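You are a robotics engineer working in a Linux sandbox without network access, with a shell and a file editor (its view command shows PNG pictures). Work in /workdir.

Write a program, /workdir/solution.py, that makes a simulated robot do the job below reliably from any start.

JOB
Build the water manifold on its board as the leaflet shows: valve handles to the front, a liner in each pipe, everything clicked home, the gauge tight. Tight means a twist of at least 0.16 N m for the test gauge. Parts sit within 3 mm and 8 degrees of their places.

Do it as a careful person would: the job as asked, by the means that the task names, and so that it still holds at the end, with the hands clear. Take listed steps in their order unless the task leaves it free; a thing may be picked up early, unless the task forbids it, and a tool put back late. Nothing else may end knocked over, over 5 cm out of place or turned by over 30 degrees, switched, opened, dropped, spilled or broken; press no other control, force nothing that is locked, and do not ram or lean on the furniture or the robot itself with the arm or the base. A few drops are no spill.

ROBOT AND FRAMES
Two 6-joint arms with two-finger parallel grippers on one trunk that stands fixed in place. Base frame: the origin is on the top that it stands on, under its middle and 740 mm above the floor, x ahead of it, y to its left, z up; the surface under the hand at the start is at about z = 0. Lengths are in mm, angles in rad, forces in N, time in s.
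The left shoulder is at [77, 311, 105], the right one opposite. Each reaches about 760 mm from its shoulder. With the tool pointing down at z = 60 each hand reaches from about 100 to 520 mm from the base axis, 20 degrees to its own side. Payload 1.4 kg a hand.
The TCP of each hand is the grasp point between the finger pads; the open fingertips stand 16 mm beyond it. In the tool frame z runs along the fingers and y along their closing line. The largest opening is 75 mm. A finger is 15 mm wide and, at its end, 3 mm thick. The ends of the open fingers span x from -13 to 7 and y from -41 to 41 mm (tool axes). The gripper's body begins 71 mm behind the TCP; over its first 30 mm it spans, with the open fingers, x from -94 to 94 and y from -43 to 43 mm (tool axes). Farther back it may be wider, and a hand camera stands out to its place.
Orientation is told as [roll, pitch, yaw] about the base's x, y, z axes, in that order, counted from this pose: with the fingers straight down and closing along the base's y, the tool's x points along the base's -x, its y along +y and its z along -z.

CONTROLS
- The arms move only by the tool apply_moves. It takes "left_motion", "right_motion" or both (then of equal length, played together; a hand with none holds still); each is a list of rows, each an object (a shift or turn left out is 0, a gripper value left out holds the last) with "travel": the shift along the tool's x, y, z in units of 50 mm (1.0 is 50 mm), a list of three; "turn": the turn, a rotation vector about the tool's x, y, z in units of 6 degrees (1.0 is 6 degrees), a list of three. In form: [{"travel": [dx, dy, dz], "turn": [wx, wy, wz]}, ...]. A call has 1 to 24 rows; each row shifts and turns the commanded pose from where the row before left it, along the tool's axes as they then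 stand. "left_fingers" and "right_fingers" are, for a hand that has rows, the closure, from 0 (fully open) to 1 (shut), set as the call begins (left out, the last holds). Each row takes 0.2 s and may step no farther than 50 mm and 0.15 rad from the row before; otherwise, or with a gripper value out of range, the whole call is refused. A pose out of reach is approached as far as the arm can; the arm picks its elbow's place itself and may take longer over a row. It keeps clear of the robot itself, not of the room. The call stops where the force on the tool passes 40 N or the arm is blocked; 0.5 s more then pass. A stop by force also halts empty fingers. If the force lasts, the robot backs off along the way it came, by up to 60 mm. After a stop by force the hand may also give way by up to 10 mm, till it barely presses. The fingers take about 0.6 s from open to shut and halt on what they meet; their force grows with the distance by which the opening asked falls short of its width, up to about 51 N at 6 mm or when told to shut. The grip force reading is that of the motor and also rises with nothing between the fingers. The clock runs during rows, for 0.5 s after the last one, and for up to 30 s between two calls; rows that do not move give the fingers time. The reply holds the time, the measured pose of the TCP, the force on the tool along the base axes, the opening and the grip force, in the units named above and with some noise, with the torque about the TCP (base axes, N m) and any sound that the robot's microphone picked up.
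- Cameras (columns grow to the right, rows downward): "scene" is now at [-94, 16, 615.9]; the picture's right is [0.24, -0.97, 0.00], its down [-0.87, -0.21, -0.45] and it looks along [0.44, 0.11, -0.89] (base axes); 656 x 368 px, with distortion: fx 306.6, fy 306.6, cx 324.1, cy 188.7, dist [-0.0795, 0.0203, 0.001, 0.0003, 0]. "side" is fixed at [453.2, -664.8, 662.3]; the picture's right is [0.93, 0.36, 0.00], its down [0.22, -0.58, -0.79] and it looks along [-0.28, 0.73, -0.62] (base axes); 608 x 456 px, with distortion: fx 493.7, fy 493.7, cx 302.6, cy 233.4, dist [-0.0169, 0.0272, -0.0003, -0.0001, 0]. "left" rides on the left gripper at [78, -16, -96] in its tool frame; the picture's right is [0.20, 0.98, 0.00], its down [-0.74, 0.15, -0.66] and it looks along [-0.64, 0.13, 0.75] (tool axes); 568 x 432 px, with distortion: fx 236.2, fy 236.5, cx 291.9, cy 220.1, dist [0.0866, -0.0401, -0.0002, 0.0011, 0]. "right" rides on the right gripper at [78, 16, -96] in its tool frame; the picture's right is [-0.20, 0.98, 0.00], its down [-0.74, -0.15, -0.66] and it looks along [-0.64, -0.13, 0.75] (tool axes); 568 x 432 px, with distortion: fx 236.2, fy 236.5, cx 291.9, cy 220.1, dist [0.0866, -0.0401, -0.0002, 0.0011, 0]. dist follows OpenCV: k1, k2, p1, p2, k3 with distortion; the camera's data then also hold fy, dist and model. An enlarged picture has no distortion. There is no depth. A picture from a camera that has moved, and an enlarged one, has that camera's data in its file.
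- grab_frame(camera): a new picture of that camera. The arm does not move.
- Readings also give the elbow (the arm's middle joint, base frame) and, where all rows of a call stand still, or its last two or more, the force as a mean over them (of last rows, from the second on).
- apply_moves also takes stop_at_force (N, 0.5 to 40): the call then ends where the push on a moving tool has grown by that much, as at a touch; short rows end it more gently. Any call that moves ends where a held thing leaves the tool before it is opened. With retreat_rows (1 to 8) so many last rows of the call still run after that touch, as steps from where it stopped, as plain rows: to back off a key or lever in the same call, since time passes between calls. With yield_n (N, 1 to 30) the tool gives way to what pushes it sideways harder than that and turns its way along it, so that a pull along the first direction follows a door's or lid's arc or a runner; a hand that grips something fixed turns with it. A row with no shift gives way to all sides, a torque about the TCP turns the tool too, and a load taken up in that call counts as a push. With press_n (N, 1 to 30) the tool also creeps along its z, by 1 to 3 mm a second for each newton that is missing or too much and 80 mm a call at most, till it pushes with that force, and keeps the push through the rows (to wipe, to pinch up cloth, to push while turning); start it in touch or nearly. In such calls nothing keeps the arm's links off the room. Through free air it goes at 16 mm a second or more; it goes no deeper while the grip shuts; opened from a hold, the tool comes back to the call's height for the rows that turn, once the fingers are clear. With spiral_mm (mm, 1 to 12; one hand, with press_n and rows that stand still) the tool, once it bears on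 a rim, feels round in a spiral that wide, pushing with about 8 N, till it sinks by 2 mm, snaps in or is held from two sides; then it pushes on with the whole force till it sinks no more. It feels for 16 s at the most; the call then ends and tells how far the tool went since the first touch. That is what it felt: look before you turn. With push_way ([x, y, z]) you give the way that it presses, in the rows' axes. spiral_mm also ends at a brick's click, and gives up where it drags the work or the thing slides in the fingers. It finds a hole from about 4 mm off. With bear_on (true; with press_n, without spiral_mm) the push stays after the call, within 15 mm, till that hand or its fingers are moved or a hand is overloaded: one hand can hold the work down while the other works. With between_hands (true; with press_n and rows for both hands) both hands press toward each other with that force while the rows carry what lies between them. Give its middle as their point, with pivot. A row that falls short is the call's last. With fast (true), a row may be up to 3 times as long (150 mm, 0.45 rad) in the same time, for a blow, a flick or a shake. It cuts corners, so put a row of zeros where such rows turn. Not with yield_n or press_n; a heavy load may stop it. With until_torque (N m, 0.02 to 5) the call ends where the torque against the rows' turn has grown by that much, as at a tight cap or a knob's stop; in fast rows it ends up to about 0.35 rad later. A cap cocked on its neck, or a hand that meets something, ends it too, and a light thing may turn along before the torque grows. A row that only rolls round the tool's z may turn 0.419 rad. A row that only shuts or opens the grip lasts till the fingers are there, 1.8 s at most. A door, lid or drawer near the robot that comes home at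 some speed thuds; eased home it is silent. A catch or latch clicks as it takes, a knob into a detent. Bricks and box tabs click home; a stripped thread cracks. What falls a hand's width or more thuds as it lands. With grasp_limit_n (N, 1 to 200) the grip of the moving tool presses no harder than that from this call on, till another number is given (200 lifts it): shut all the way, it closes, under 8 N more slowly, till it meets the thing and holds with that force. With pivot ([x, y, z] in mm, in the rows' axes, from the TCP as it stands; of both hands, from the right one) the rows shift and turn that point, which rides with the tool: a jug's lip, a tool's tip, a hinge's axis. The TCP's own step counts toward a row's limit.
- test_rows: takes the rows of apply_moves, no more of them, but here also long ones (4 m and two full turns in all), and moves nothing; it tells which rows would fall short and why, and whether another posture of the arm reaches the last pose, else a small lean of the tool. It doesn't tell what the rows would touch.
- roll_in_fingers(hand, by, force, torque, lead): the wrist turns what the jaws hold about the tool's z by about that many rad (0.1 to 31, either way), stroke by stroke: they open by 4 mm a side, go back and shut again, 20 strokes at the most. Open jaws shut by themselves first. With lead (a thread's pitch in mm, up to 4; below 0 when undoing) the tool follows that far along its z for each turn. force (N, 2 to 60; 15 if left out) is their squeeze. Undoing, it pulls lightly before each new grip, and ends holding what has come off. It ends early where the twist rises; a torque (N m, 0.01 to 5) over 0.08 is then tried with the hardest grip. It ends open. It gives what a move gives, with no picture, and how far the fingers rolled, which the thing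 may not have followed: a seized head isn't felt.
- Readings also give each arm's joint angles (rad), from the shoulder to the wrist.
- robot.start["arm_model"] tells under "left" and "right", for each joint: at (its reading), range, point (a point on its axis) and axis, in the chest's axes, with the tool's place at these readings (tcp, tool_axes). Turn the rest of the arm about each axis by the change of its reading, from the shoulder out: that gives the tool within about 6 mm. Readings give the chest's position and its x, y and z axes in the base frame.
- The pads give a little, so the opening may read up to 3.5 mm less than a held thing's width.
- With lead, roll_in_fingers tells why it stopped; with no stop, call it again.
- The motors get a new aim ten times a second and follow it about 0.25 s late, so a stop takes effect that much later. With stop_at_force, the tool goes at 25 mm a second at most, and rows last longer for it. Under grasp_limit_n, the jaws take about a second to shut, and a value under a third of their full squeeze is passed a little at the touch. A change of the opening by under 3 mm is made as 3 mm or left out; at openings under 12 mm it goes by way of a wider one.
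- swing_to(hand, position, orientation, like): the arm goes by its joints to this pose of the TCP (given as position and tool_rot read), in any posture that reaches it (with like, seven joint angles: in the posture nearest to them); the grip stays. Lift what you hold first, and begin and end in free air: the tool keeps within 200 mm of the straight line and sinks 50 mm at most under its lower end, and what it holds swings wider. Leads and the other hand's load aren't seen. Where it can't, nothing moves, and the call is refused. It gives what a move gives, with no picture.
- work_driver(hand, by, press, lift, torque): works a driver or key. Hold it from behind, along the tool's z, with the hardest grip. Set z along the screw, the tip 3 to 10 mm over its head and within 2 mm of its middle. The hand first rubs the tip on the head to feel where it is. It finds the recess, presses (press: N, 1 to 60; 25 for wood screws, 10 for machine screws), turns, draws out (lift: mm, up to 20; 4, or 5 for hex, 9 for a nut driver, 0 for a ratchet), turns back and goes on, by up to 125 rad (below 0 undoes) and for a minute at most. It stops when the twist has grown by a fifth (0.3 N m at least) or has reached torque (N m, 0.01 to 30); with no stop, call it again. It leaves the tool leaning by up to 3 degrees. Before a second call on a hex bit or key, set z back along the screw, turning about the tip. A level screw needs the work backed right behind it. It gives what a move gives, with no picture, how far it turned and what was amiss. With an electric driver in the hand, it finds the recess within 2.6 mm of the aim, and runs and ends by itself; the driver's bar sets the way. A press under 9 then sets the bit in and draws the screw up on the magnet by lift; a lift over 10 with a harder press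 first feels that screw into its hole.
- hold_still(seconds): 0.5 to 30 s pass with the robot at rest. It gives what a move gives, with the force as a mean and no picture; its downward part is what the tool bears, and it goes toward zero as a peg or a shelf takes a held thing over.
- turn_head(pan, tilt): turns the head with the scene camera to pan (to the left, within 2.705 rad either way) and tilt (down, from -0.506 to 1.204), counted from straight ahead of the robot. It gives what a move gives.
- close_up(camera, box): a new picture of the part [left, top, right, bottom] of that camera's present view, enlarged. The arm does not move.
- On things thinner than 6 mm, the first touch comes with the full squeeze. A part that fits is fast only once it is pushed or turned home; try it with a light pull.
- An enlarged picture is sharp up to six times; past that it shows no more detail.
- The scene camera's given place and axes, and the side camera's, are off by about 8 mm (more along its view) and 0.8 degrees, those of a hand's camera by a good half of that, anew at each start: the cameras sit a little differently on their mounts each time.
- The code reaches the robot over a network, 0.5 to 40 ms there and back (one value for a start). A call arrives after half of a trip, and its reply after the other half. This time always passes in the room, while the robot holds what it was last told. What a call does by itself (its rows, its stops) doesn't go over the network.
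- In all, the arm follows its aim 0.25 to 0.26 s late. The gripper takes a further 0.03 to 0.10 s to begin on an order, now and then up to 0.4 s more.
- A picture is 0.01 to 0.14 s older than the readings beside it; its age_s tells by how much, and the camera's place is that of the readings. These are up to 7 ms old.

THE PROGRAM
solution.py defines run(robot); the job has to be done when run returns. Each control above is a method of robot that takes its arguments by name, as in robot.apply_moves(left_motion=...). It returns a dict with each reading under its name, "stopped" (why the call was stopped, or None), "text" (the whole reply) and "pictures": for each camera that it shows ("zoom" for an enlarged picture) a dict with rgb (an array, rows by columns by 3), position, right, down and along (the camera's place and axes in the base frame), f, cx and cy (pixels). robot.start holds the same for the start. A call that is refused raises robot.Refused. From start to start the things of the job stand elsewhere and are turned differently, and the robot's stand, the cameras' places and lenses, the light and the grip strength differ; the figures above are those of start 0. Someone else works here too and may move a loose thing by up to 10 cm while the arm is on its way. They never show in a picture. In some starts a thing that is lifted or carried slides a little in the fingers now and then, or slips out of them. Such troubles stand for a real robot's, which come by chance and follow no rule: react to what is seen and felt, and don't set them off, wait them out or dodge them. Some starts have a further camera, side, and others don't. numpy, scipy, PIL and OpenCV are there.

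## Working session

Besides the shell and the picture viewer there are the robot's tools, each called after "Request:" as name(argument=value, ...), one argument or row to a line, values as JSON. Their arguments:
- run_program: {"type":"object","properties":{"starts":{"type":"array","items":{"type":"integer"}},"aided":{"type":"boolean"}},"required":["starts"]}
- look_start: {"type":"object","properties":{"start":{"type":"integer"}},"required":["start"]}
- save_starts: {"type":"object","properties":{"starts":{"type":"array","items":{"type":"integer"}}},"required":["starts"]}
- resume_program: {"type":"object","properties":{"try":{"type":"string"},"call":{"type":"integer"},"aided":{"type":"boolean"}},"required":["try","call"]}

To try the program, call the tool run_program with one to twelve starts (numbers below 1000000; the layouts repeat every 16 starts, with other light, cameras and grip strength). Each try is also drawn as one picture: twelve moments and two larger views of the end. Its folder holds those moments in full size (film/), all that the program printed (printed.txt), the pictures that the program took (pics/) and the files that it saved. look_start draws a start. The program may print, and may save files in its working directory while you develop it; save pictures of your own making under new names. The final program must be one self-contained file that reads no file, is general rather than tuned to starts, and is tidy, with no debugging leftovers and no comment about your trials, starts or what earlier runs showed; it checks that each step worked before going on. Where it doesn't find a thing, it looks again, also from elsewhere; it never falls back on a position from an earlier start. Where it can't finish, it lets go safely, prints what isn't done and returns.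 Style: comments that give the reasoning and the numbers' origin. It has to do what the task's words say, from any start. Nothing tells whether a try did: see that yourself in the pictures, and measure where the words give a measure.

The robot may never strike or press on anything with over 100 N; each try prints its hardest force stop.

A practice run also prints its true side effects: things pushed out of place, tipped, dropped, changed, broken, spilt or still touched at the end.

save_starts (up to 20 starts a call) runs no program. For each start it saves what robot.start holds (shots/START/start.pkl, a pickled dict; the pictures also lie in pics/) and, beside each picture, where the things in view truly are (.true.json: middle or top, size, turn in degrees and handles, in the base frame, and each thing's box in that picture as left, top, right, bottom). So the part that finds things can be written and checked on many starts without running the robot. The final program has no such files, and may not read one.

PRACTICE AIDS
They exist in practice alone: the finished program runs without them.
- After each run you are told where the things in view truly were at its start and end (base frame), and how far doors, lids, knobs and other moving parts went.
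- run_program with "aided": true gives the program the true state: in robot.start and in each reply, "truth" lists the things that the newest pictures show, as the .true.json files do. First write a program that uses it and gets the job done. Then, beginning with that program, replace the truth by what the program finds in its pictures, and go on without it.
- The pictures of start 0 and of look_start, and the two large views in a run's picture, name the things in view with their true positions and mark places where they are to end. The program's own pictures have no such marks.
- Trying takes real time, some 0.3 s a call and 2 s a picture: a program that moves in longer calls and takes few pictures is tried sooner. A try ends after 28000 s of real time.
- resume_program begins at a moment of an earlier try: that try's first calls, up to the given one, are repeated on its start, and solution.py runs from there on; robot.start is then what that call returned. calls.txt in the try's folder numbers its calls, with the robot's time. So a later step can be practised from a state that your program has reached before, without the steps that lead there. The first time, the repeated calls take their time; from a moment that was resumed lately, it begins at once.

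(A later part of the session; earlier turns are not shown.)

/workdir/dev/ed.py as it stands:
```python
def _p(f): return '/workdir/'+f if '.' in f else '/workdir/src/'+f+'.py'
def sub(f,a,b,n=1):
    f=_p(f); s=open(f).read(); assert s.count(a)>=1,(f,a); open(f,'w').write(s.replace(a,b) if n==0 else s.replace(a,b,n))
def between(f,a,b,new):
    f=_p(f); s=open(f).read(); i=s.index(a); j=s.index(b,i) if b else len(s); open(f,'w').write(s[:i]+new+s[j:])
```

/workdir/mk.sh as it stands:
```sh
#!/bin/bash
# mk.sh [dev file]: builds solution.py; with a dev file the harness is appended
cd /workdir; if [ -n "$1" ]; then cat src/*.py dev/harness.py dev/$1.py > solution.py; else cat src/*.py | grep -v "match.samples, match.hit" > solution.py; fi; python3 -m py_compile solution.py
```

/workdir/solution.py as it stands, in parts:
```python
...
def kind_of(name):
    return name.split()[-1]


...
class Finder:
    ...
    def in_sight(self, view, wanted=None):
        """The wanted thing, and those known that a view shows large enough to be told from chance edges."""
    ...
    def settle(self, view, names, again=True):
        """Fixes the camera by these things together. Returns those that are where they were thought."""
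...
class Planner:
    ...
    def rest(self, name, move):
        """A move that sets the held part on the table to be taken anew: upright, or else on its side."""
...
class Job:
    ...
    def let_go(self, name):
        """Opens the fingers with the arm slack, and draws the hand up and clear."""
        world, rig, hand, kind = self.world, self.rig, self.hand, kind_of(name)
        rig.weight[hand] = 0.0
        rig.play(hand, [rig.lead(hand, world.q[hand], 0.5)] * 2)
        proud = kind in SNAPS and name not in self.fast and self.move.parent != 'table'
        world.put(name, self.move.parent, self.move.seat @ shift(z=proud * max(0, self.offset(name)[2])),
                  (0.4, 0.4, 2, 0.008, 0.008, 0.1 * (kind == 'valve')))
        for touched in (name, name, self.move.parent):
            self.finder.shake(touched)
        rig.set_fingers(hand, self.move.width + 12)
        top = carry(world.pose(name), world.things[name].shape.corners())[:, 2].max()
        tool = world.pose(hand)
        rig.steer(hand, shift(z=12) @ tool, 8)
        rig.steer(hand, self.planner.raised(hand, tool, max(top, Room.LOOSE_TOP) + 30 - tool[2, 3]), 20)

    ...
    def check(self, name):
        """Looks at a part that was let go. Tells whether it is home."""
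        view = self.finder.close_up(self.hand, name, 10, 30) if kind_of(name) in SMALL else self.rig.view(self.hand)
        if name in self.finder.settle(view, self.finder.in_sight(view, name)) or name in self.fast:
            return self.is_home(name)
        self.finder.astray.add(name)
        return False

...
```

```bash
cd /workdir && grep -n "def settle" -A62 src/g_find.py; grep -n "def in_sight" -A20 src/g_find.py
```

```text
226:    def settle(self, view, names, again=True):
227-        """Fixes the camera by these things together. Returns those that are where they were thought."""
228-        dropped = []
229-        for _ in range(3):
230-            if not names:
231-                break
232-            match = self.world.fit(view, names)
233-            sound = [name for name in names if match.sound(name)]
234-            amiss = [name for name in names if name not in sound and match.shown[name] > 0.12]
235-            if sound and not amiss:
236-                if match.strain < 7:
237-                    self.world.accept(match)
238-                    # With the camera fixed, things that stand a little off are easier to find.
239-                    return sound + self.settle(view, dropped * again, False)
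240-                for name in sound:
241-                    self.shake(name)
242-            names, dropped = sound, dropped + amiss
243-        return []
244-
245-    def fit_fingers(self, view):
246-        """The fingers, which always show, tell how the camera sits on the hand."""
247-        names = [f'{view.camera} finger {sign}' for sign in (-1, 1)]
248-        match = self.world.fit(view, names)
249-        if all(match.good(name) for name in names):
250-            self.world.accept(match)
251-
252-    def find_board(self):
253-        for pan in (None, 0.0, 0.6, -0.6):
254-            if pan is not None:
255-                self.rig.call('turn_head', pan=pan, tilt=0.95)
256-            if self.search('board', [self.rig.view('scene')], (120, 460, -450, 450)):
257-                return
258-        raise Trouble('the board is not to be seen')
259-
260-    def table_area(self):
261-        middle = self.world.pose('board')[1, 3]
262-        return 20, 590, middle - 580, middle + 580
263-
264-    def fill_racks(self, tiles):
265-        """Finds each colour's pipe. The liners are all alike, and are looked at as they are taken."""
266-        spread = (0.6, 0.6, 0.3, 0.012, 0.012, 0)     # they have play in their holes
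267-        frames = self.world.frames()
268-        view = max(tiles, key=lambda tile: self.share_in(tile, 'pipe rack', frames))
269-        for colour, hole in zip(OUTLETS, RACK_HOLES):
270-            self.world.put(colour + ' liner', 'liner rack', shift(0, hole, LINER_REST), spread)
271-        for name in (colour + ' pipe' for colour in sorted(OUTLETS, key='white'.__eq__)):
272-            holes = [shift(0, hole, PIPE_REST) for hole in RACK_HOLES]
273-            holes = [pose for pose in holes if self.free_spot(name, frames['pipe rack'][0] @ pose)]
274-            guesses = [(view, 'pipe rack', pose, spread) for pose in holes]
275-            if not self.known(name) and not self.choose(name, self.leads(name, guesses)):
276-                self.stands[name][1:] = [('pipe rack', pose) for pose in holes]
277-
278-    def outlooks(self):
279-        """Views, each whole and in tiles: the head's of the job's area, then the hands' of what the shoulders hide."""
280-        rig, middle = self.rig, self.world.pose('board')[1, 3]
281-        tile = np.array([(x, y, z) for x in (-130, 130) for y in (-200, 200) for z in (0, 60)], float)
282-        for hand in SIDE:
283-            rig.park(hand)
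284-        whole = rig.view('scene')
285-        self.settle(whole, ['board'])
286-        self.boxes = self.boxes or [rig.box('scene', tile + [x, middle + y, 0]) for y in (0, 360, -360) for x in (170, 390)]
287-        tiles = [rig.enlarged('scene', box) for box in self.boxes]
288-        for view in tiles[:2]:
216:    def in_sight(self, view, wanted=None):
217-        """The wanted thing, and those known that a view shows large enough to be told from chance edges."""
218-        world, frames = self.world, self.world.frames()
219-        eye = frames[view.camera + ' camera'][0][:3, 3]
220-        return [name for name, thing in world.things.items() if name == wanted or (
221-                name in frames and thing.slot and thing.parent not in SIDE and name not in ('leaflet', 'holder')
222-                and self.share_in(view, name, frames) > 0.1
223-                and view.focal[0] * np.ptp(thing.shape.corners(), axis=0).max()
224-                > 28 * length(thing.shape.middle(frames[name][0]) - eye))]
225-
226-    def settle(self, view, names, again=True):
227-        """Fixes the camera by these things together. Returns those that are where they were thought."""
228-        dropped = []
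229-        for _ in range(3):
230-            if not names:
231-                break
232-            match = self.world.fit(view, names)
233-            sound = [name for name in names if match.sound(name)]
234-            amiss = [name for name in names if name not in sound and match.shown[name] > 0.12]
235-            if sound and not amiss:
236-                if match.strain < 7:
```

```bash
cd /workdir && python3 - <<'E'
import sys; sys.path.insert(0,'dev')
from ed import *
sub('i_job',"""        if name in self.finder.settle(view, self.finder.in_sight(view, name)) or name in self.fast:
""","""        names = self.finder.in_sight(view, name)
        if kind_of(name) == 'valve':
            # Its turn moves too little of the picture to be searched for along with all the rest.
            self.finder.settle(view, [other for other in names if other != name])
            names = [name]
        if name in self.finder.settle(view, names) or name in self.fast:
""")
sub('i_job',"0.008, 0.008, 0.1 * (kind == 'valve')))","0.008, 0.008, 0.15 * (kind == 'valve')))")
E
./mk.sh && cp solution.py clean_063.py && cp -r src src_ctx17 && diff clean_062.py solution.py
```

```text
2396c2396
<                   (0.4, 0.4, 2, 0.008, 0.008, 0.1 * (kind == 'valve')))
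---
>                   (0.4, 0.4, 2, 0.008, 0.008, 0.15 * (kind == 'valve')))
2466c2466,2471
<         if name in self.finder.settle(view, self.finder.in_sight(view, name)) or name in self.fast:
---
>         names = self.finder.in_sight(view, name)
>         if kind_of(name) == 'valve':
>             # Its turn moves too little of the picture to be searched for along with all the rest.
>             self.finder.settle(view, [other for other in names if other != name])
>             names = [name]
>         if name in self.finder.settle(view, names) or name in self.fast:
```

Request:
run_program(
  starts=[228,229,230,231,232,233,234,236],
)

```text
start 228: the program ran to its end; ended at 991 s after 740 calls; force stops 0; side effects: none; picture: runs/063_start228/film.png
truly, at the start (base frame, mm): brass manifold bar middle [403.0, 156.0, 26.0], turned -87.0 degrees; pipe liner middle [285.0, -127.0, 18.0], turned -90.0 degrees; pipe liner middle [285.0, -169.0, 18.0], turned -90.0 degrees; pipe liner middle [285.0, -211.0, 18.0], turned -90.0 degrees; pipe liner middle [285.0, -253.0, 18.0], turned -90.0 degrees; saddle clamp middle [261.0, 538.0, 9.0], turned -82.0 degrees; saddle clamp middle [313.0, 466.0, 9.0], turned -77.0 degrees; test gauge middle [390.0, 565.0, 31.0], turned -90.0 degrees; red ball valve middle [231.0, 417.0, 33.0], turned -111.0 degrees; blue ball valve middle [129.0, 567.0, 33.0], turned -81.0 degrees; white ball valve middle [293.0, 371.0, 33.0], turned -112.0 degrees; orange ball valve middle [134.0, 489.0, 33.0], turned -110.0 degrees; red pipe length middle [360.0, -169.0, 48.0], turned -90.0 degrees; blue pipe length middle [360.0, -253.0, 48.0], turned -90.0 degrees; white pipe length middle [360.0, -127.0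, 48.0], turned -90.0 degrees; orange pipe length middle [360.0, -211.0, 48.0], turned -90.0 degrees
truly, at the end (base frame, mm): brass manifold bar middle [255.0, 145.0, 56.0], turned -90.0 degrees; pipe liner middle [255.0, 197.0, 182.0], turned -62.0 degrees; pipe liner middle [255.0, 141.0, 182.0], turned -72.0 degrees; pipe liner middle [255.0, 85.0, 182.0], turned -73.0 degrees; pipe liner middle [255.0, 29.0, 182.0], turned -45.0 degrees; saddle clamp middle [255.0, 308.0, 65.0], turned -90.0 degrees; saddle clamp middle [255.0, -18.0, 65.0], turned -90.0 degrees; test gauge middle [255.0, 257.0, 81.0], turned 180.0 degrees; red ball valve middle [249.0, 197.0, 94.0], turned -91.0 degrees; blue ball valve middle [249.0, 141.0, 94.0], turned -90.0 degrees; white ball valve middle [249.0, 85.0, 94.0], turned -89.0 degrees; orange ball valve middle [249.0, 29.0, 94.0], turned -90.0 degrees; red pipe length middle [255.0, 197.0, 148.0], turned -47.0 degrees; blue pipe length middle [255.0, 141.0, 148.0], turned -30.0 degrees; white pipe length middle [255.0, 85.0, 148.0], turned -60.0 degrees; orange pipe length middle [255.0, 29.0, 148.0], turned -45.0 degrees
The manifold is built.

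start 229: the program ran to its end; ended at 998 s after 764 calls; force stops 0; side effects: none; picture: runs/063_start229/film.png
truly, at the start (base frame, mm): brass manifold bar middle [384.0, 190.0, 26.0], turned -98.0 degrees; pipe liner middle [285.0, -127.0, 18.0], turned -90.0 degrees; pipe liner middle [285.0, -169.0, 18.0], turned -90.0 degrees; pipe liner middle [285.0, -211.0, 18.0], turned -90.0 degrees; pipe liner middle [285.0, -253.0, 18.0], turned -90.0 degrees; saddle clamp middle [282.0, 461.0, 9.0], turned -63.0 degrees; saddle clamp middle [415.0, 403.0, 9.0], turned -103.0 degrees; test gauge middle [390.0, 565.0, 31.0], turned -90.0 degrees; red ball valve middle [306.0, 546.0, 33.0], turned -82.0 degrees; blue ball valve middle [225.0, 592.0, 33.0], turned -60.0 degrees; white ball valve middle [229.0, 362.0, 33.0], turned -90.0 degrees; orange ball valve middle [147.0, 418.0, 33.0], turned -56.0 degrees; red pipe length middle [360.0, -169.0, 48.0], turned -90.0 degrees; blue pipe length middle [360.0, -253.0, 48.0], turned -90.0 degrees; white pipe length middle [360.0, -127.0, 48.0], turned -90.0 degrees; orange pipe length middle [360.0, -211.0, 48.0], turned -90.0 degrees
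truly, at the end (base frame, mm): brass manifold bar middle [255.0, 145.0, 56.0], turned -90.0 degrees; pipe liner middle [255.0, 197.0, 182.0], turned -59.0 degrees; pipe liner middle [255.0, 141.0, 182.0], turned -74.0 degrees; pipe liner middle [255.0, 85.0, 182.0], turned -79.0 degrees; pipe liner middle [255.0, 30.0, 182.0], turned -45.0 degrees; saddle clamp middle [255.0, -18.0, 65.0], turned -90.0 degrees; saddle clamp middle [255.0, 308.0, 65.0], turned -90.0 degrees; test gauge middle [255.0, 257.0, 81.0], turned -180.0 degrees; red ball valve middle [249.0, 197.0, 94.0], turned -90.0 degrees; blue ball valve middle [249.0, 141.0, 94.0], turned -90.0 degrees; white ball valve middle [249.0, 85.0, 94.0], turned -90.0 degrees; orange ball valve middle [249.0, 29.0, 94.0], turned -90.0 degrees; red pipe length middle [255.0, 197.0, 148.0], turned -59.0 degrees; blue pipe length middle [255.0, 141.0, 148.0], turned -44.0 degrees; white pipe length middle [255.0, 85.0, 148.0], turned -60.0 degrees; orange pipe length middle [255.0, 29.0, 148.0], turned -44.0 degrees
The manifold is built.

start 230: the program ran to its end; ended at 1023 s after 762 calls; force stops 0; side effects: none; picture: runs/063_start230/film.png
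truly, at the start (base frame, mm): brass manifold bar middle [362.0, 85.0, 26.0], turned -101.0 degrees; pipe liner middle [285.0, -127.0, 18.0], turned -90.0 degrees; pipe liner middle [285.0, -169.0, 18.0], turned -90.0 degrees; pipe liner middle [285.0, -211.0, 18.0], turned -90.0 degrees; pipe liner middle [285.0, -253.0, 18.0], turned -90.0 degrees; saddle clamp middle [384.0, 486.0, 9.0], turned -100.0 degrees; saddle clamp middle [252.0, 378.0, 9.0], turned -114.0 degrees; test gauge middle [390.0, 565.0, 31.0], turned -90.0 degrees; red ball valve middle [181.0, 402.0, 33.0], turned -92.0 degrees; blue ball valve middle [257.0, 526.0, 33.0], turned -121.0 degrees; white ball valve middle [387.0, 354.0, 33.0], turned -69.0 degrees; orange ball valve middle [174.0, 501.0, 33.0], turned -93.0 degrees; red pipe length middle [360.0, -169.0, 48.0], turned -90.0 degrees; blue pipe length middle [360.0, -253.0, 48.0], turned -90.0 degrees; white pipe length middle [360.0, -127.0, 48.0], turned -90.0 degrees; orange pipe length middle [360.0, -211.0, 48.0], turned -90.0 degrees
truly, at the end (base frame, mm): brass manifold bar middle [255.0, 145.0, 56.0], turned -90.0 degrees; pipe liner middle [255.0, 197.0, 182.0], turned -63.0 degrees; pipe liner middle [255.0, 142.0, 182.0], turned -58.0 degrees; pipe liner middle [255.0, 86.0, 182.0], turned -79.0 degrees; pipe liner middle [255.0, 29.0, 182.0], turned -45.0 degrees; saddle clamp middle [255.0, 308.0, 65.0], turned -90.0 degrees; saddle clamp middle [255.0, -18.0, 65.0], turned -90.0 degrees; test gauge middle [255.0, 257.0, 81.0], turned -167.0 degrees; red ball valve middle [249.0, 197.0, 94.0], turned -90.0 degrees; blue ball valve middle [249.0, 141.0, 94.0], turned -90.0 degrees; white ball valve middle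 [249.0, 85.0, 94.0], turned -90.0 degrees; orange ball valve middle [249.0, 29.0, 94.0], turned -90.0 degrees; red pipe length middle [255.0, 197.0, 148.0], turned -45.0 degrees; blue pipe length middle [255.0, 141.0, 148.0], turned -44.0 degrees; white pipe length middle [255.0, 85.0, 148.0], turned -60.0 degrees; orange pipe length middle [255.0, 29.0, 148.0], turned -45.0 degrees
The manifold is built.

start 231: the program ran to its end; ended at 1044 s after 776 calls; force stops 0; side effects: none; picture: runs/063_start231/film.png
truly, at the start (base frame, mm): brass manifold bar middle [386.0, 138.0, 26.0], turned -81.0 degrees; pipe liner middle [285.0, -127.0, 18.0], turned -90.0 degrees; pipe liner middle [285.0, -169.0, 18.0], turned -90.0 degrees; pipe liner middle [285.0, -211.0, 18.0], turned -90.0 degrees; pipe liner middle [285.0, -253.0, 18.0], turned -90.0 degrees; saddle clamp middle [412.0, 468.0, 9.0], turned -78.0 degrees; saddle clamp middle [315.0, 444.0, 9.0], turned -66.0 degrees; test gauge middle [390.0, 565.0, 31.0], turned -90.0 degrees; red ball valve middle [307.0, 523.0, 33.0], turned -102.0 degrees; blue ball valve middle [181.0, 568.0, 33.0], turned -100.0 degrees; white ball valve middle [374.0, 363.0, 33.0], turned -99.0 degrees; orange ball valve middle [187.0, 430.0, 33.0], turned -103.0 degrees; red pipe length middle [360.0, -169.0, 48.0], turned -90.0 degrees; blue pipe length middle [360.0, -253.0, 48.0], turned -90.0 degrees; white pipe length middle [360.0, -127.0, 48.0], turned -90.0 degrees; orange pipe length middle [360.0, -211.0, 48.0], turned -90.0 degrees
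truly, at the end (base frame, mm): brass manifold bar middle [255.0, 145.0, 56.0], turned -90.0 degrees; pipe liner middle [255.0, 197.0, 182.0], turned -69.0 degrees; pipe liner middle [255.0, 141.0, 182.0], turned -73.0 degrees; pipe liner middle [255.0, 85.0, 182.0], turned -74.0 degrees; pipe liner middle [255.0, 29.0, 182.0], turned -44.0 degrees; saddle clamp middle [255.0, 308.0, 65.0], turned -90.0 degrees; saddle clamp middle [255.0, -18.0, 65.0], turned -90.0 degrees; test gauge middle [255.0, 257.0, 81.0], turned 180.0 degrees; red ball valve middle [249.0, 197.0, 94.0], turned -90.0 degrees; blue ball valve middle [249.0, 141.0, 94.0], turned -90.0 degrees; white ball valve middle [249.0, 85.0, 94.0], turned -90.0 degrees; orange ball valve middle [249.0, 29.0, 94.0], turned -90.0 degrees; red pipe length middle [255.0, 197.0, 148.0], turned -45.0 degrees; blue pipe length middle [255.0, 141.0, 148.0], turned -30.0 degrees; white pipe length middle [255.0, 85.0, 148.0], turned -61.0 degrees; orange pipe length middle [255.0, 29.0, 148.0], turned -45.0 degrees
The manifold is built.

start 232: the program ran to its end; ended at 1018 s after 747 calls; force stops 0; side effects: none; picture: runs/063_start232/film.png
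truly, at the start (base frame, mm): brass manifold bar middle [357.0, 99.0, 26.0], turned -102.0 degrees; pipe liner middle [285.0, -127.0, 18.0], turned -90.0 degrees; pipe liner middle [285.0, -169.0, 18.0], turned -90.0 degrees; pipe liner middle [285.0, -211.0, 18.0], turned -90.0 degrees; pipe liner middle [285.0, -253.0, 18.0], turned -90.0 degrees; saddle clamp middle [463.0, 486.0, 9.0], turned -97.0 degrees; saddle clamp middle [364.0, 399.0, 9.0], turned -102.0 degrees; test gauge middle [390.0, 565.0, 31.0], turned -90.0 degrees; red ball valve middle [269.0, 488.0, 33.0], turned -95.0 degrees; blue ball valve middle [127.0, 488.0, 33.0], turned -69.0 degrees; white ball valve middle [269.0, 378.0, 33.0], turned -75.0 degrees; orange ball valve middle [142.0, 383.0, 33.0], turned -93.0 degrees; red pipe length middle [360.0, -169.0, 48.0], turned -90.0 degrees; blue pipe length middle [360.0, -253.0, 48.0], turned -90.0 degrees; white pipe length middle [360.0, -127.0, 48.0], turned -90.0 degrees; orange pipe length middle [360.0, -211.0, 48.0], turned -90.0 degrees
truly, at the end (base frame, mm): brass manifold bar middle [255.0, 145.0, 56.0], turned -90.0 degrees; pipe liner middle [255.0, 197.0, 182.0], turned -60.0 degrees; pipe liner middle [255.0, 142.0, 182.0], turned -91.0 degrees; pipe liner middle [255.0, 85.0, 182.0], turned -74.0 degrees; pipe liner middle [255.0, 30.0, 182.0], turned -45.0 degrees; saddle clamp middle [255.0, -18.0, 65.0], turned -90.0 degrees; saddle clamp middle [255.0, 308.0, 65.0], turned -90.0 degrees; test gauge middle [255.0, 257.0, 81.0], turned 164.0 degrees; red ball valve middle [249.0, 197.0, 94.0], turned -90.0 degrees; blue ball valve middle [249.0, 141.0, 94.0], turned -90.0 degrees; white ball valve middle [249.0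, 85.0, 94.0], turned -89.0 degrees; orange ball valve middle [249.0, 30.0, 94.0], turned -90.0 degrees; red pipe length middle [255.0, 197.0, 148.0], turned -44.0 degrees; blue pipe length middle [255.0, 141.0, 148.0], turned -45.0 degrees; white pipe length middle [255.0, 85.0, 148.0], turned -59.0 degrees; orange pipe length middle [255.0, 30.0, 148.0], turned -45.0 degrees
The manifold is built.

start 233: the program ran to its end; ended at 1113 s after 823 calls; force stops 0; side effects: none; picture: runs/063_start233/film.png
truly, at the start (base frame, mm): brass manifold bar middle [350.0, -65.0, 26.0], turned -97.0 degrees; pipe liner middle [285.0, -327.0, 18.0], turned -90.0 degrees; pipe liner middle [285.0, -369.0, 18.0], turned -90.0 degrees; pipe liner middle [285.0, -411.0, 18.0], turned -90.0 degrees; pipe liner middle [285.0, -453.0, 18.0], turned -90.0 degrees; saddle clamp middle [278.0, 261.0, 9.0], turned -107.0 degrees; saddle clamp middle [371.0, 218.0, 9.0], turned -89.0 degrees; test gauge middle [390.0, 365.0, 31.0], turned -90.0 degrees; red ball valve middle [281.0, 346.0, 33.0], turned -106.0 degrees; blue ball valve middle [210.0, 360.0, 33.0], turned -50.0 degrees; white ball valve middle [327.0, 159.0, 33.0], turned -87.0 degrees; orange ball valve middle [166.0, 263.0, 33.0], turned -62.0 degrees; red pipe length middle [360.0, -369.0, 48.0], turned -90.0 degrees; blue pipe length middle [360.0, -453.0, 48.0], turned -90.0 degrees; white pipe length middle [360.0, -327.0, 48.0], turned -90.0 degrees; orange pipe length middle [360.0, -411.0, 48.0], turned -90.0 degrees
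truly, at the end (base frame, mm): brass manifold bar middle [255.0, -55.0, 56.0], turned -90.0 degrees; pipe liner middle [255.0, -2.0, 182.0], turned -29.0 degrees; pipe liner middle [255.0, -59.0, 182.0], turned -27.0 degrees; pipe liner middle [255.0, -114.0, 182.0], turned -16.0 degrees; pipe liner middle [255.0, -171.0, 182.0], turned -29.0 degrees; saddle clamp middle [255.0, 108.0, 65.0], turned -90.0 degrees; saddle clamp middle [255.0, -218.0, 65.0], turned 90.0 degrees; test gauge middle [255.0, 57.0, 81.0], turned -165.0 degrees; red ball valve middle [249.0, -2.0, 94.0], turned -91.0 degrees; blue ball valve middle [249.0, -59.0, 94.0], turned -90.0 degrees; white ball valve middle [249.0, -115.0, 94.0], turned -90.0 degrees; orange ball valve middle [249.0, -170.0, 94.0], turned -90.0 degrees; red pipe length middle [255.0, -3.0, 148.0], turned 45.0 degrees; blue pipe length middle [255.0, -59.0, 148.0], turned 31.0 degrees; white pipe length middle [255.0, -115.0, 148.0], turned -60.0 degrees; orange pipe length middle [255.0, -171.0, 148.0], turned -45.0 degrees
The manifold is built.

start 234: the program ran to its end; ended at 1030 s after 771 calls; force stops 0; side effects: none; picture: runs/063_start234/film.png
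truly, at the start (base frame, mm): brass manifold bar middle [374.0, 152.0, 26.0], turned -103.0 degrees; pipe liner middle [285.0, -127.0, 18.0], turned -90.0 degrees; pipe liner middle [285.0, -169.0, 18.0], turned -90.0 degrees; pipe liner middle [285.0, -211.0, 18.0], turned -90.0 degrees; pipe liner middle [285.0, -253.0, 18.0], turned -90.0 degrees; saddle clamp middle [408.0, 464.0, 9.0], turned -111.0 degrees; saddle clamp middle [451.0, 386.0, 9.0], turned -68.0 degrees; test gauge middle [390.0, 565.0, 31.0], turned -90.0 degrees; red ball valve middle [172.0, 382.0, 33.0], turned -125.0 degrees; blue ball valve middle [138.0, 561.0, 33.0], turned -73.0 degrees; white ball valve middle [266.0, 406.0, 33.0], turned -70.0 degrees; orange ball valve middle [270.0, 507.0, 33.0], turned -124.0 degrees; red pipe length middle [360.0, -169.0, 48.0], turned -90.0 degrees; blue pipe length middle [360.0, -253.0, 48.0], turned -90.0 degrees; white pipe length middle [360.0, -127.0, 48.0], turned -90.0 degrees; orange pipe length middle [360.0, -211.0, 48.0], turned -90.0 degrees
truly, at the end (base frame, mm): brass manifold bar middle [255.0, 145.0, 56.0], turned -90.0 degrees; pipe liner middle [255.0, 197.0, 182.0], turned -59.0 degrees; pipe liner middle [255.0, 141.0, 182.0], turned -74.0 degrees; pipe liner middle [255.0, 85.0, 182.0], turned -71.0 degrees; pipe liner middle [255.0, 29.0, 182.0], turned -45.0 degrees; saddle clamp middle [255.0, 308.0, 65.0], turned -90.0 degrees; saddle clamp middle [255.0, -18.0, 65.0], turned -90.0 degrees; test gauge middle [255.0, 257.0, 81.0], turned -180.0 degrees; red ball valve middle [249.0, 197.0, 94.0], turned -90.0 degrees; blue ball valve middle [249.0, 141.0, 94.0], turned -89.0 degrees; white ball valve middle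 [249.0, 85.0, 94.0], turned -90.0 degrees; orange ball valve middle [249.0, 29.0, 94.0], turned -89.0 degrees; red pipe length middle [255.0, 197.0, 148.0], turned -59.0 degrees; blue pipe length middle [255.0, 141.0, 148.0], turned -44.0 degrees; white pipe length middle [255.0, 85.0, 148.0], turned -60.0 degrees; orange pipe length middle [255.0, 29.0, 148.0], turned -45.0 degrees
The manifold is built.

start 236: the program ran to its end; ended at 993 s after 759 calls; force stops 0; side effects: none; picture: runs/063_start236/film.png
truly, at the start (base frame, mm): brass manifold bar middle [386.0, 179.0, 26.0], turned -86.0 degrees; pipe liner middle [285.0, -127.0, 18.0], turned -90.0 degrees; pipe liner middle [285.0, -169.0, 18.0], turned -90.0 degrees; pipe liner middle [285.0, -211.0, 18.0], turned -90.0 degrees; pipe liner middle [285.0, -253.0, 18.0], turned -90.0 degrees; saddle clamp middle [264.0, 443.0, 9.0], turned -81.0 degrees; saddle clamp middle [380.0, 391.0, 9.0], turned -79.0 degrees; test gauge middle [390.0, 565.0, 31.0], turned -90.0 degrees; red ball valve middle [317.0, 542.0, 33.0], turned -87.0 degrees; blue ball valve middle [155.0, 575.0, 33.0], turned -97.0 degrees; white ball valve middle [283.0, 371.0, 33.0], turned -102.0 degrees; orange ball valve middle [138.0, 343.0, 33.0], turned -66.0 degrees; red pipe length middle [360.0, -169.0, 48.0], turned -90.0 degrees; blue pipe length middle [360.0, -253.0, 48.0], turned -90.0 degrees; white pipe length middle [360.0, -127.0, 48.0], turned -90.0 degrees; orange pipe length middle [360.0, -211.0, 48.0], turned -90.0 degrees
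truly, at the end (base frame, mm): brass manifold bar middle [255.0, 145.0, 56.0], turned -90.0 degrees; pipe liner middle [255.0, 197.0, 182.0], turned -66.0 degrees; pipe liner middle [255.0, 141.0, 182.0], turned -61.0 degrees; pipe liner middle [254.0, 86.0, 182.0], turned -92.0 degrees; pipe liner middle [255.0, 30.0, 182.0], turned -46.0 degrees; saddle clamp middle [255.0, 308.0, 65.0], turned -91.0 degrees; saddle clamp middle [255.0, -18.0, 65.0], turned -90.0 degrees; test gauge middle [255.0, 257.0, 81.0], turned -90.0 degrees; red ball valve middle [249.0, 197.0, 94.0], turned -90.0 degrees; blue ball valve middle [249.0, 141.0, 94.0], turned -89.0 degrees; white ball valve middle [249.0, 85.0, 94.0], turned -89.0 degrees; orange ball valve middle [249.0, 29.0, 94.0], turned -91.0 degrees; red pipe length middle [255.0, 197.0, 148.0], turned -45.0 degrees; blue pipe length middle [255.0, 141.0, 148.0], turned -60.0 degrees; white pipe length middle [255.0, 85.0, 148.0], turned -60.0 degrees; orange pipe length middle [255.0, 30.0, 148.0], turned -45.0 degrees
The manifold is built.
```

```bash
cd /workdir && cat dev/ends.py && python3 dev/ends.py 063_start228 063_start229 063_start230 063_start231 063_start232 063_start233 063_start234 063_start236; ls runs/063_start236 runs/063_start236/film; cat runs/063_start236/printed.txt
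```

```text
# ends.py RUN_startN ...: the last moment of each try, side by side
import sys,glob
from PIL import Image, ImageDraw
S=sys.argv[1:]; W,H=640,360
sheet=Image.new('RGB',(2*W,H*((len(S)+1)//2)))
for i,s in enumerate(S):
    im=Image.open(sorted(glob.glob(f'/workdir/runs/{s}/film/*'))[-1]).convert('RGB'); w,h=im.size
    im=im.crop((w*.2,h*.2,w*.85,h*.85)).resize((W,H),Image.LANCZOS)
    ImageDraw.Draw(im).text((5,5),s,fill='red'); sheet.paste(im,(i%2*W,i//2*H))
sheet.save('/workdir/tmp_a.png')
runs/063_start236:
calls.txt
film
film.png
pics
printed.txt
solution.py

runs/063_start236/film:
00_0s.png
01_55s.png
02_94s.png
03_119s.png
04_167s.png
05_240s.png
06_333s.png
07_463s.png
08_642s.png
09_752s.png
10_881s.png
11_993s.png
The manifold is built.
```

View /workdir/tmp_a.png

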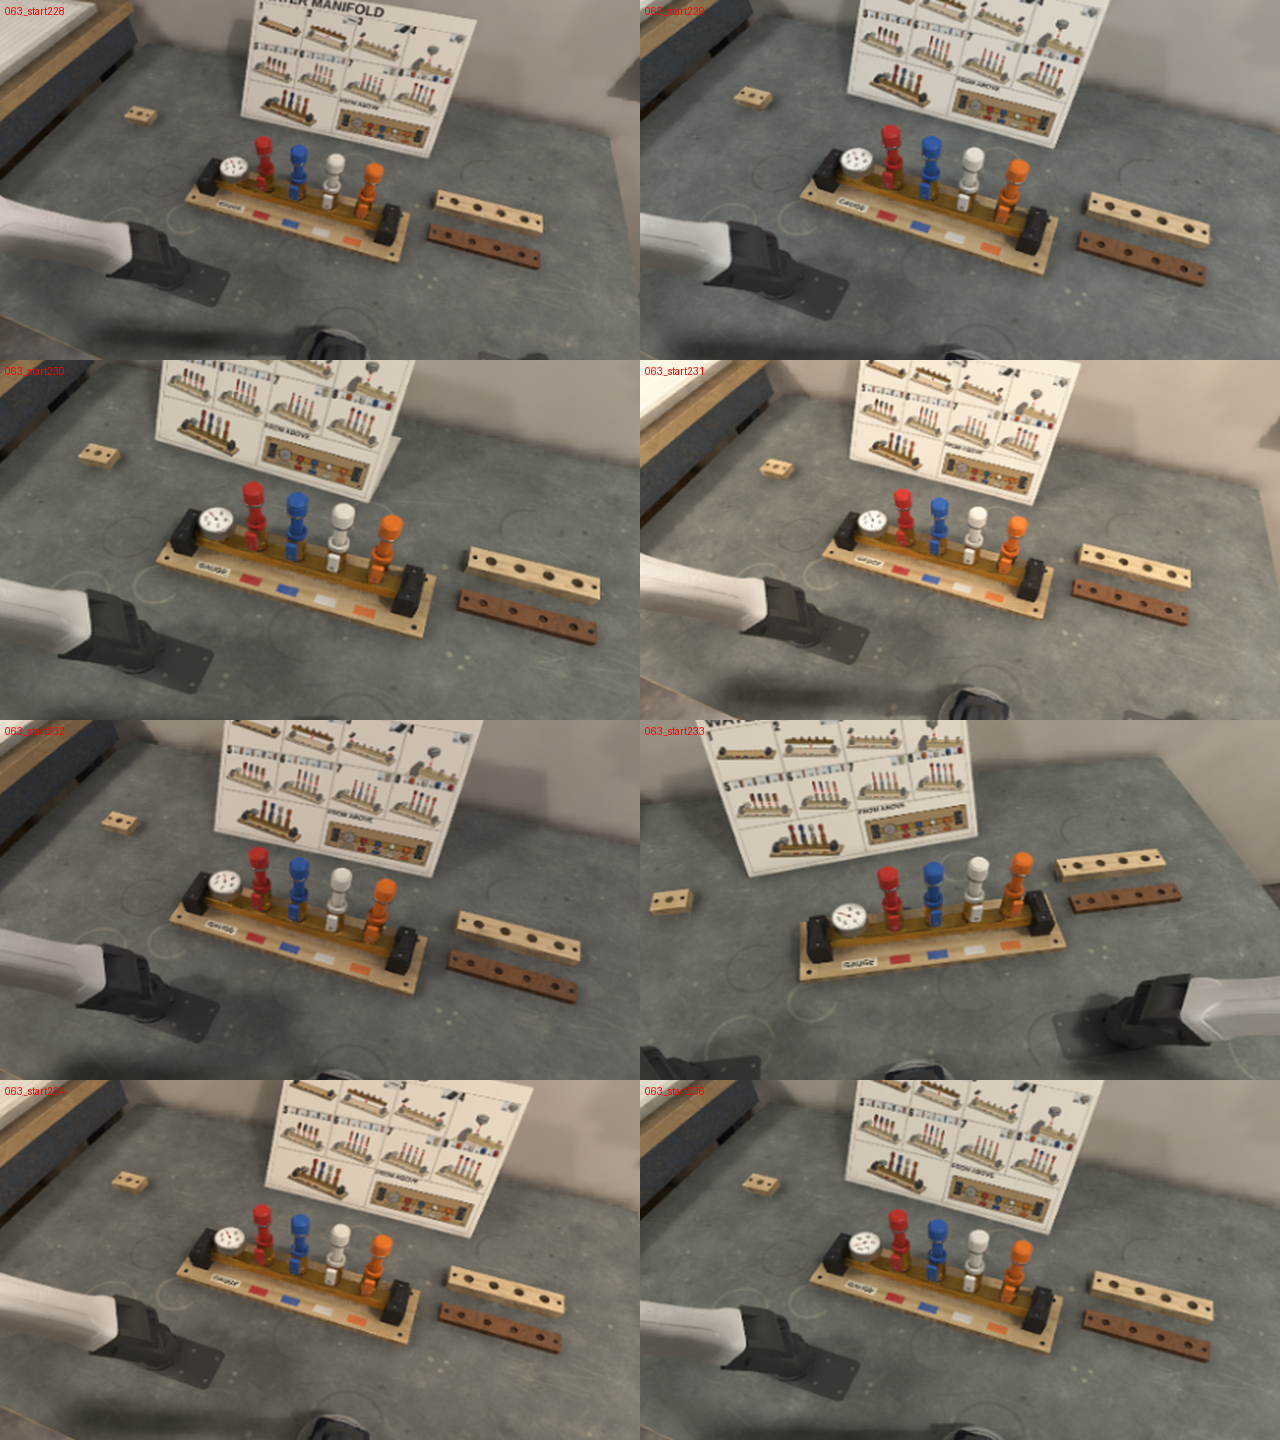

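```bash
cd /workdir && head -c 1500 runs/063_start236/calls.txt; echo; for s in 234 236; do echo == $s; grep -n "grasp_limit" runs/063_start$s/calls.txt | cut -c1-200 | head -40; done
```

```text
1 5.7 s apply_moves
2 8.6 s apply_moves
3 14.1 s apply_moves
4 17.0 s apply_moves
5 17.0 s grab_frame
6 18.8 s turn_head
7 18.8 s grab_frame
8 18.9 s close_up
9 18.9 s close_up
10 19.0 s close_up
11 19.0 s close_up
12 19.0 s close_up
13 19.1 s close_up
14 49.5 s apply_moves
15 53.2 s apply_moves
16 53.2 s grab_frame
17 55.0 s grab_frame
18 56.4 s apply_moves
19 58.0 s apply_moves
20 59.1 s apply_moves
21 60.0 s apply_moves
22 61.3 s apply_moves
23 62.7 s apply_moves
24 62.7 s grab_frame
25 65.4 s apply_moves
26 65.4 s grab_frame
27 67.0 s apply_moves
28 67.0 s grab_frame
29 68.2 s apply_moves
30 69.3 s apply_moves
31 70.5 s apply_moves
32 71.6 s apply_moves
33 72.7 s apply_moves
34 73.9 s apply_moves
35 74.6 s apply_moves
36 74.6 s grab_frame
37 76.2 s apply_moves
38 77.4 s apply_moves
39 78.5 s apply_moves
40 79.4 s apply_moves
41 80.8 s apply_moves
42 81.9 s apply_moves
43 83.2 s apply_moves
44 83.2 s grab_frame
45 87.9 s apply_moves
46 87.9 s grab_frame
47 90.0 s apply_moves
48 91.5 s apply_moves
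49 92.6 s apply_moves
50 93.5 s apply_moves
51 94.8 s apply_moves
52 96.2 s apply_moves
53 96.2 s grab_frame
54 98.4 s apply_moves
55 98.4 s grab_frame
56 100.0 s apply_moves
57 100.0 s grab_frame
58 101.2 s apply_moves
59 101.9 s apply_moves
60 103.0 s apply_moves
61 104.3 s apply_moves
62 104.3 s grab_frame
63 106.3 s apply_moves
64 107.5 s apply_moves
65 108.4 s apply_moves
66 109.3 s apply_moves
67 110.2 s apply_moves
68 111.2 s apply_moves
69 112.5 s apply_moves
70 113.4 s ap
== 234
== 236
```

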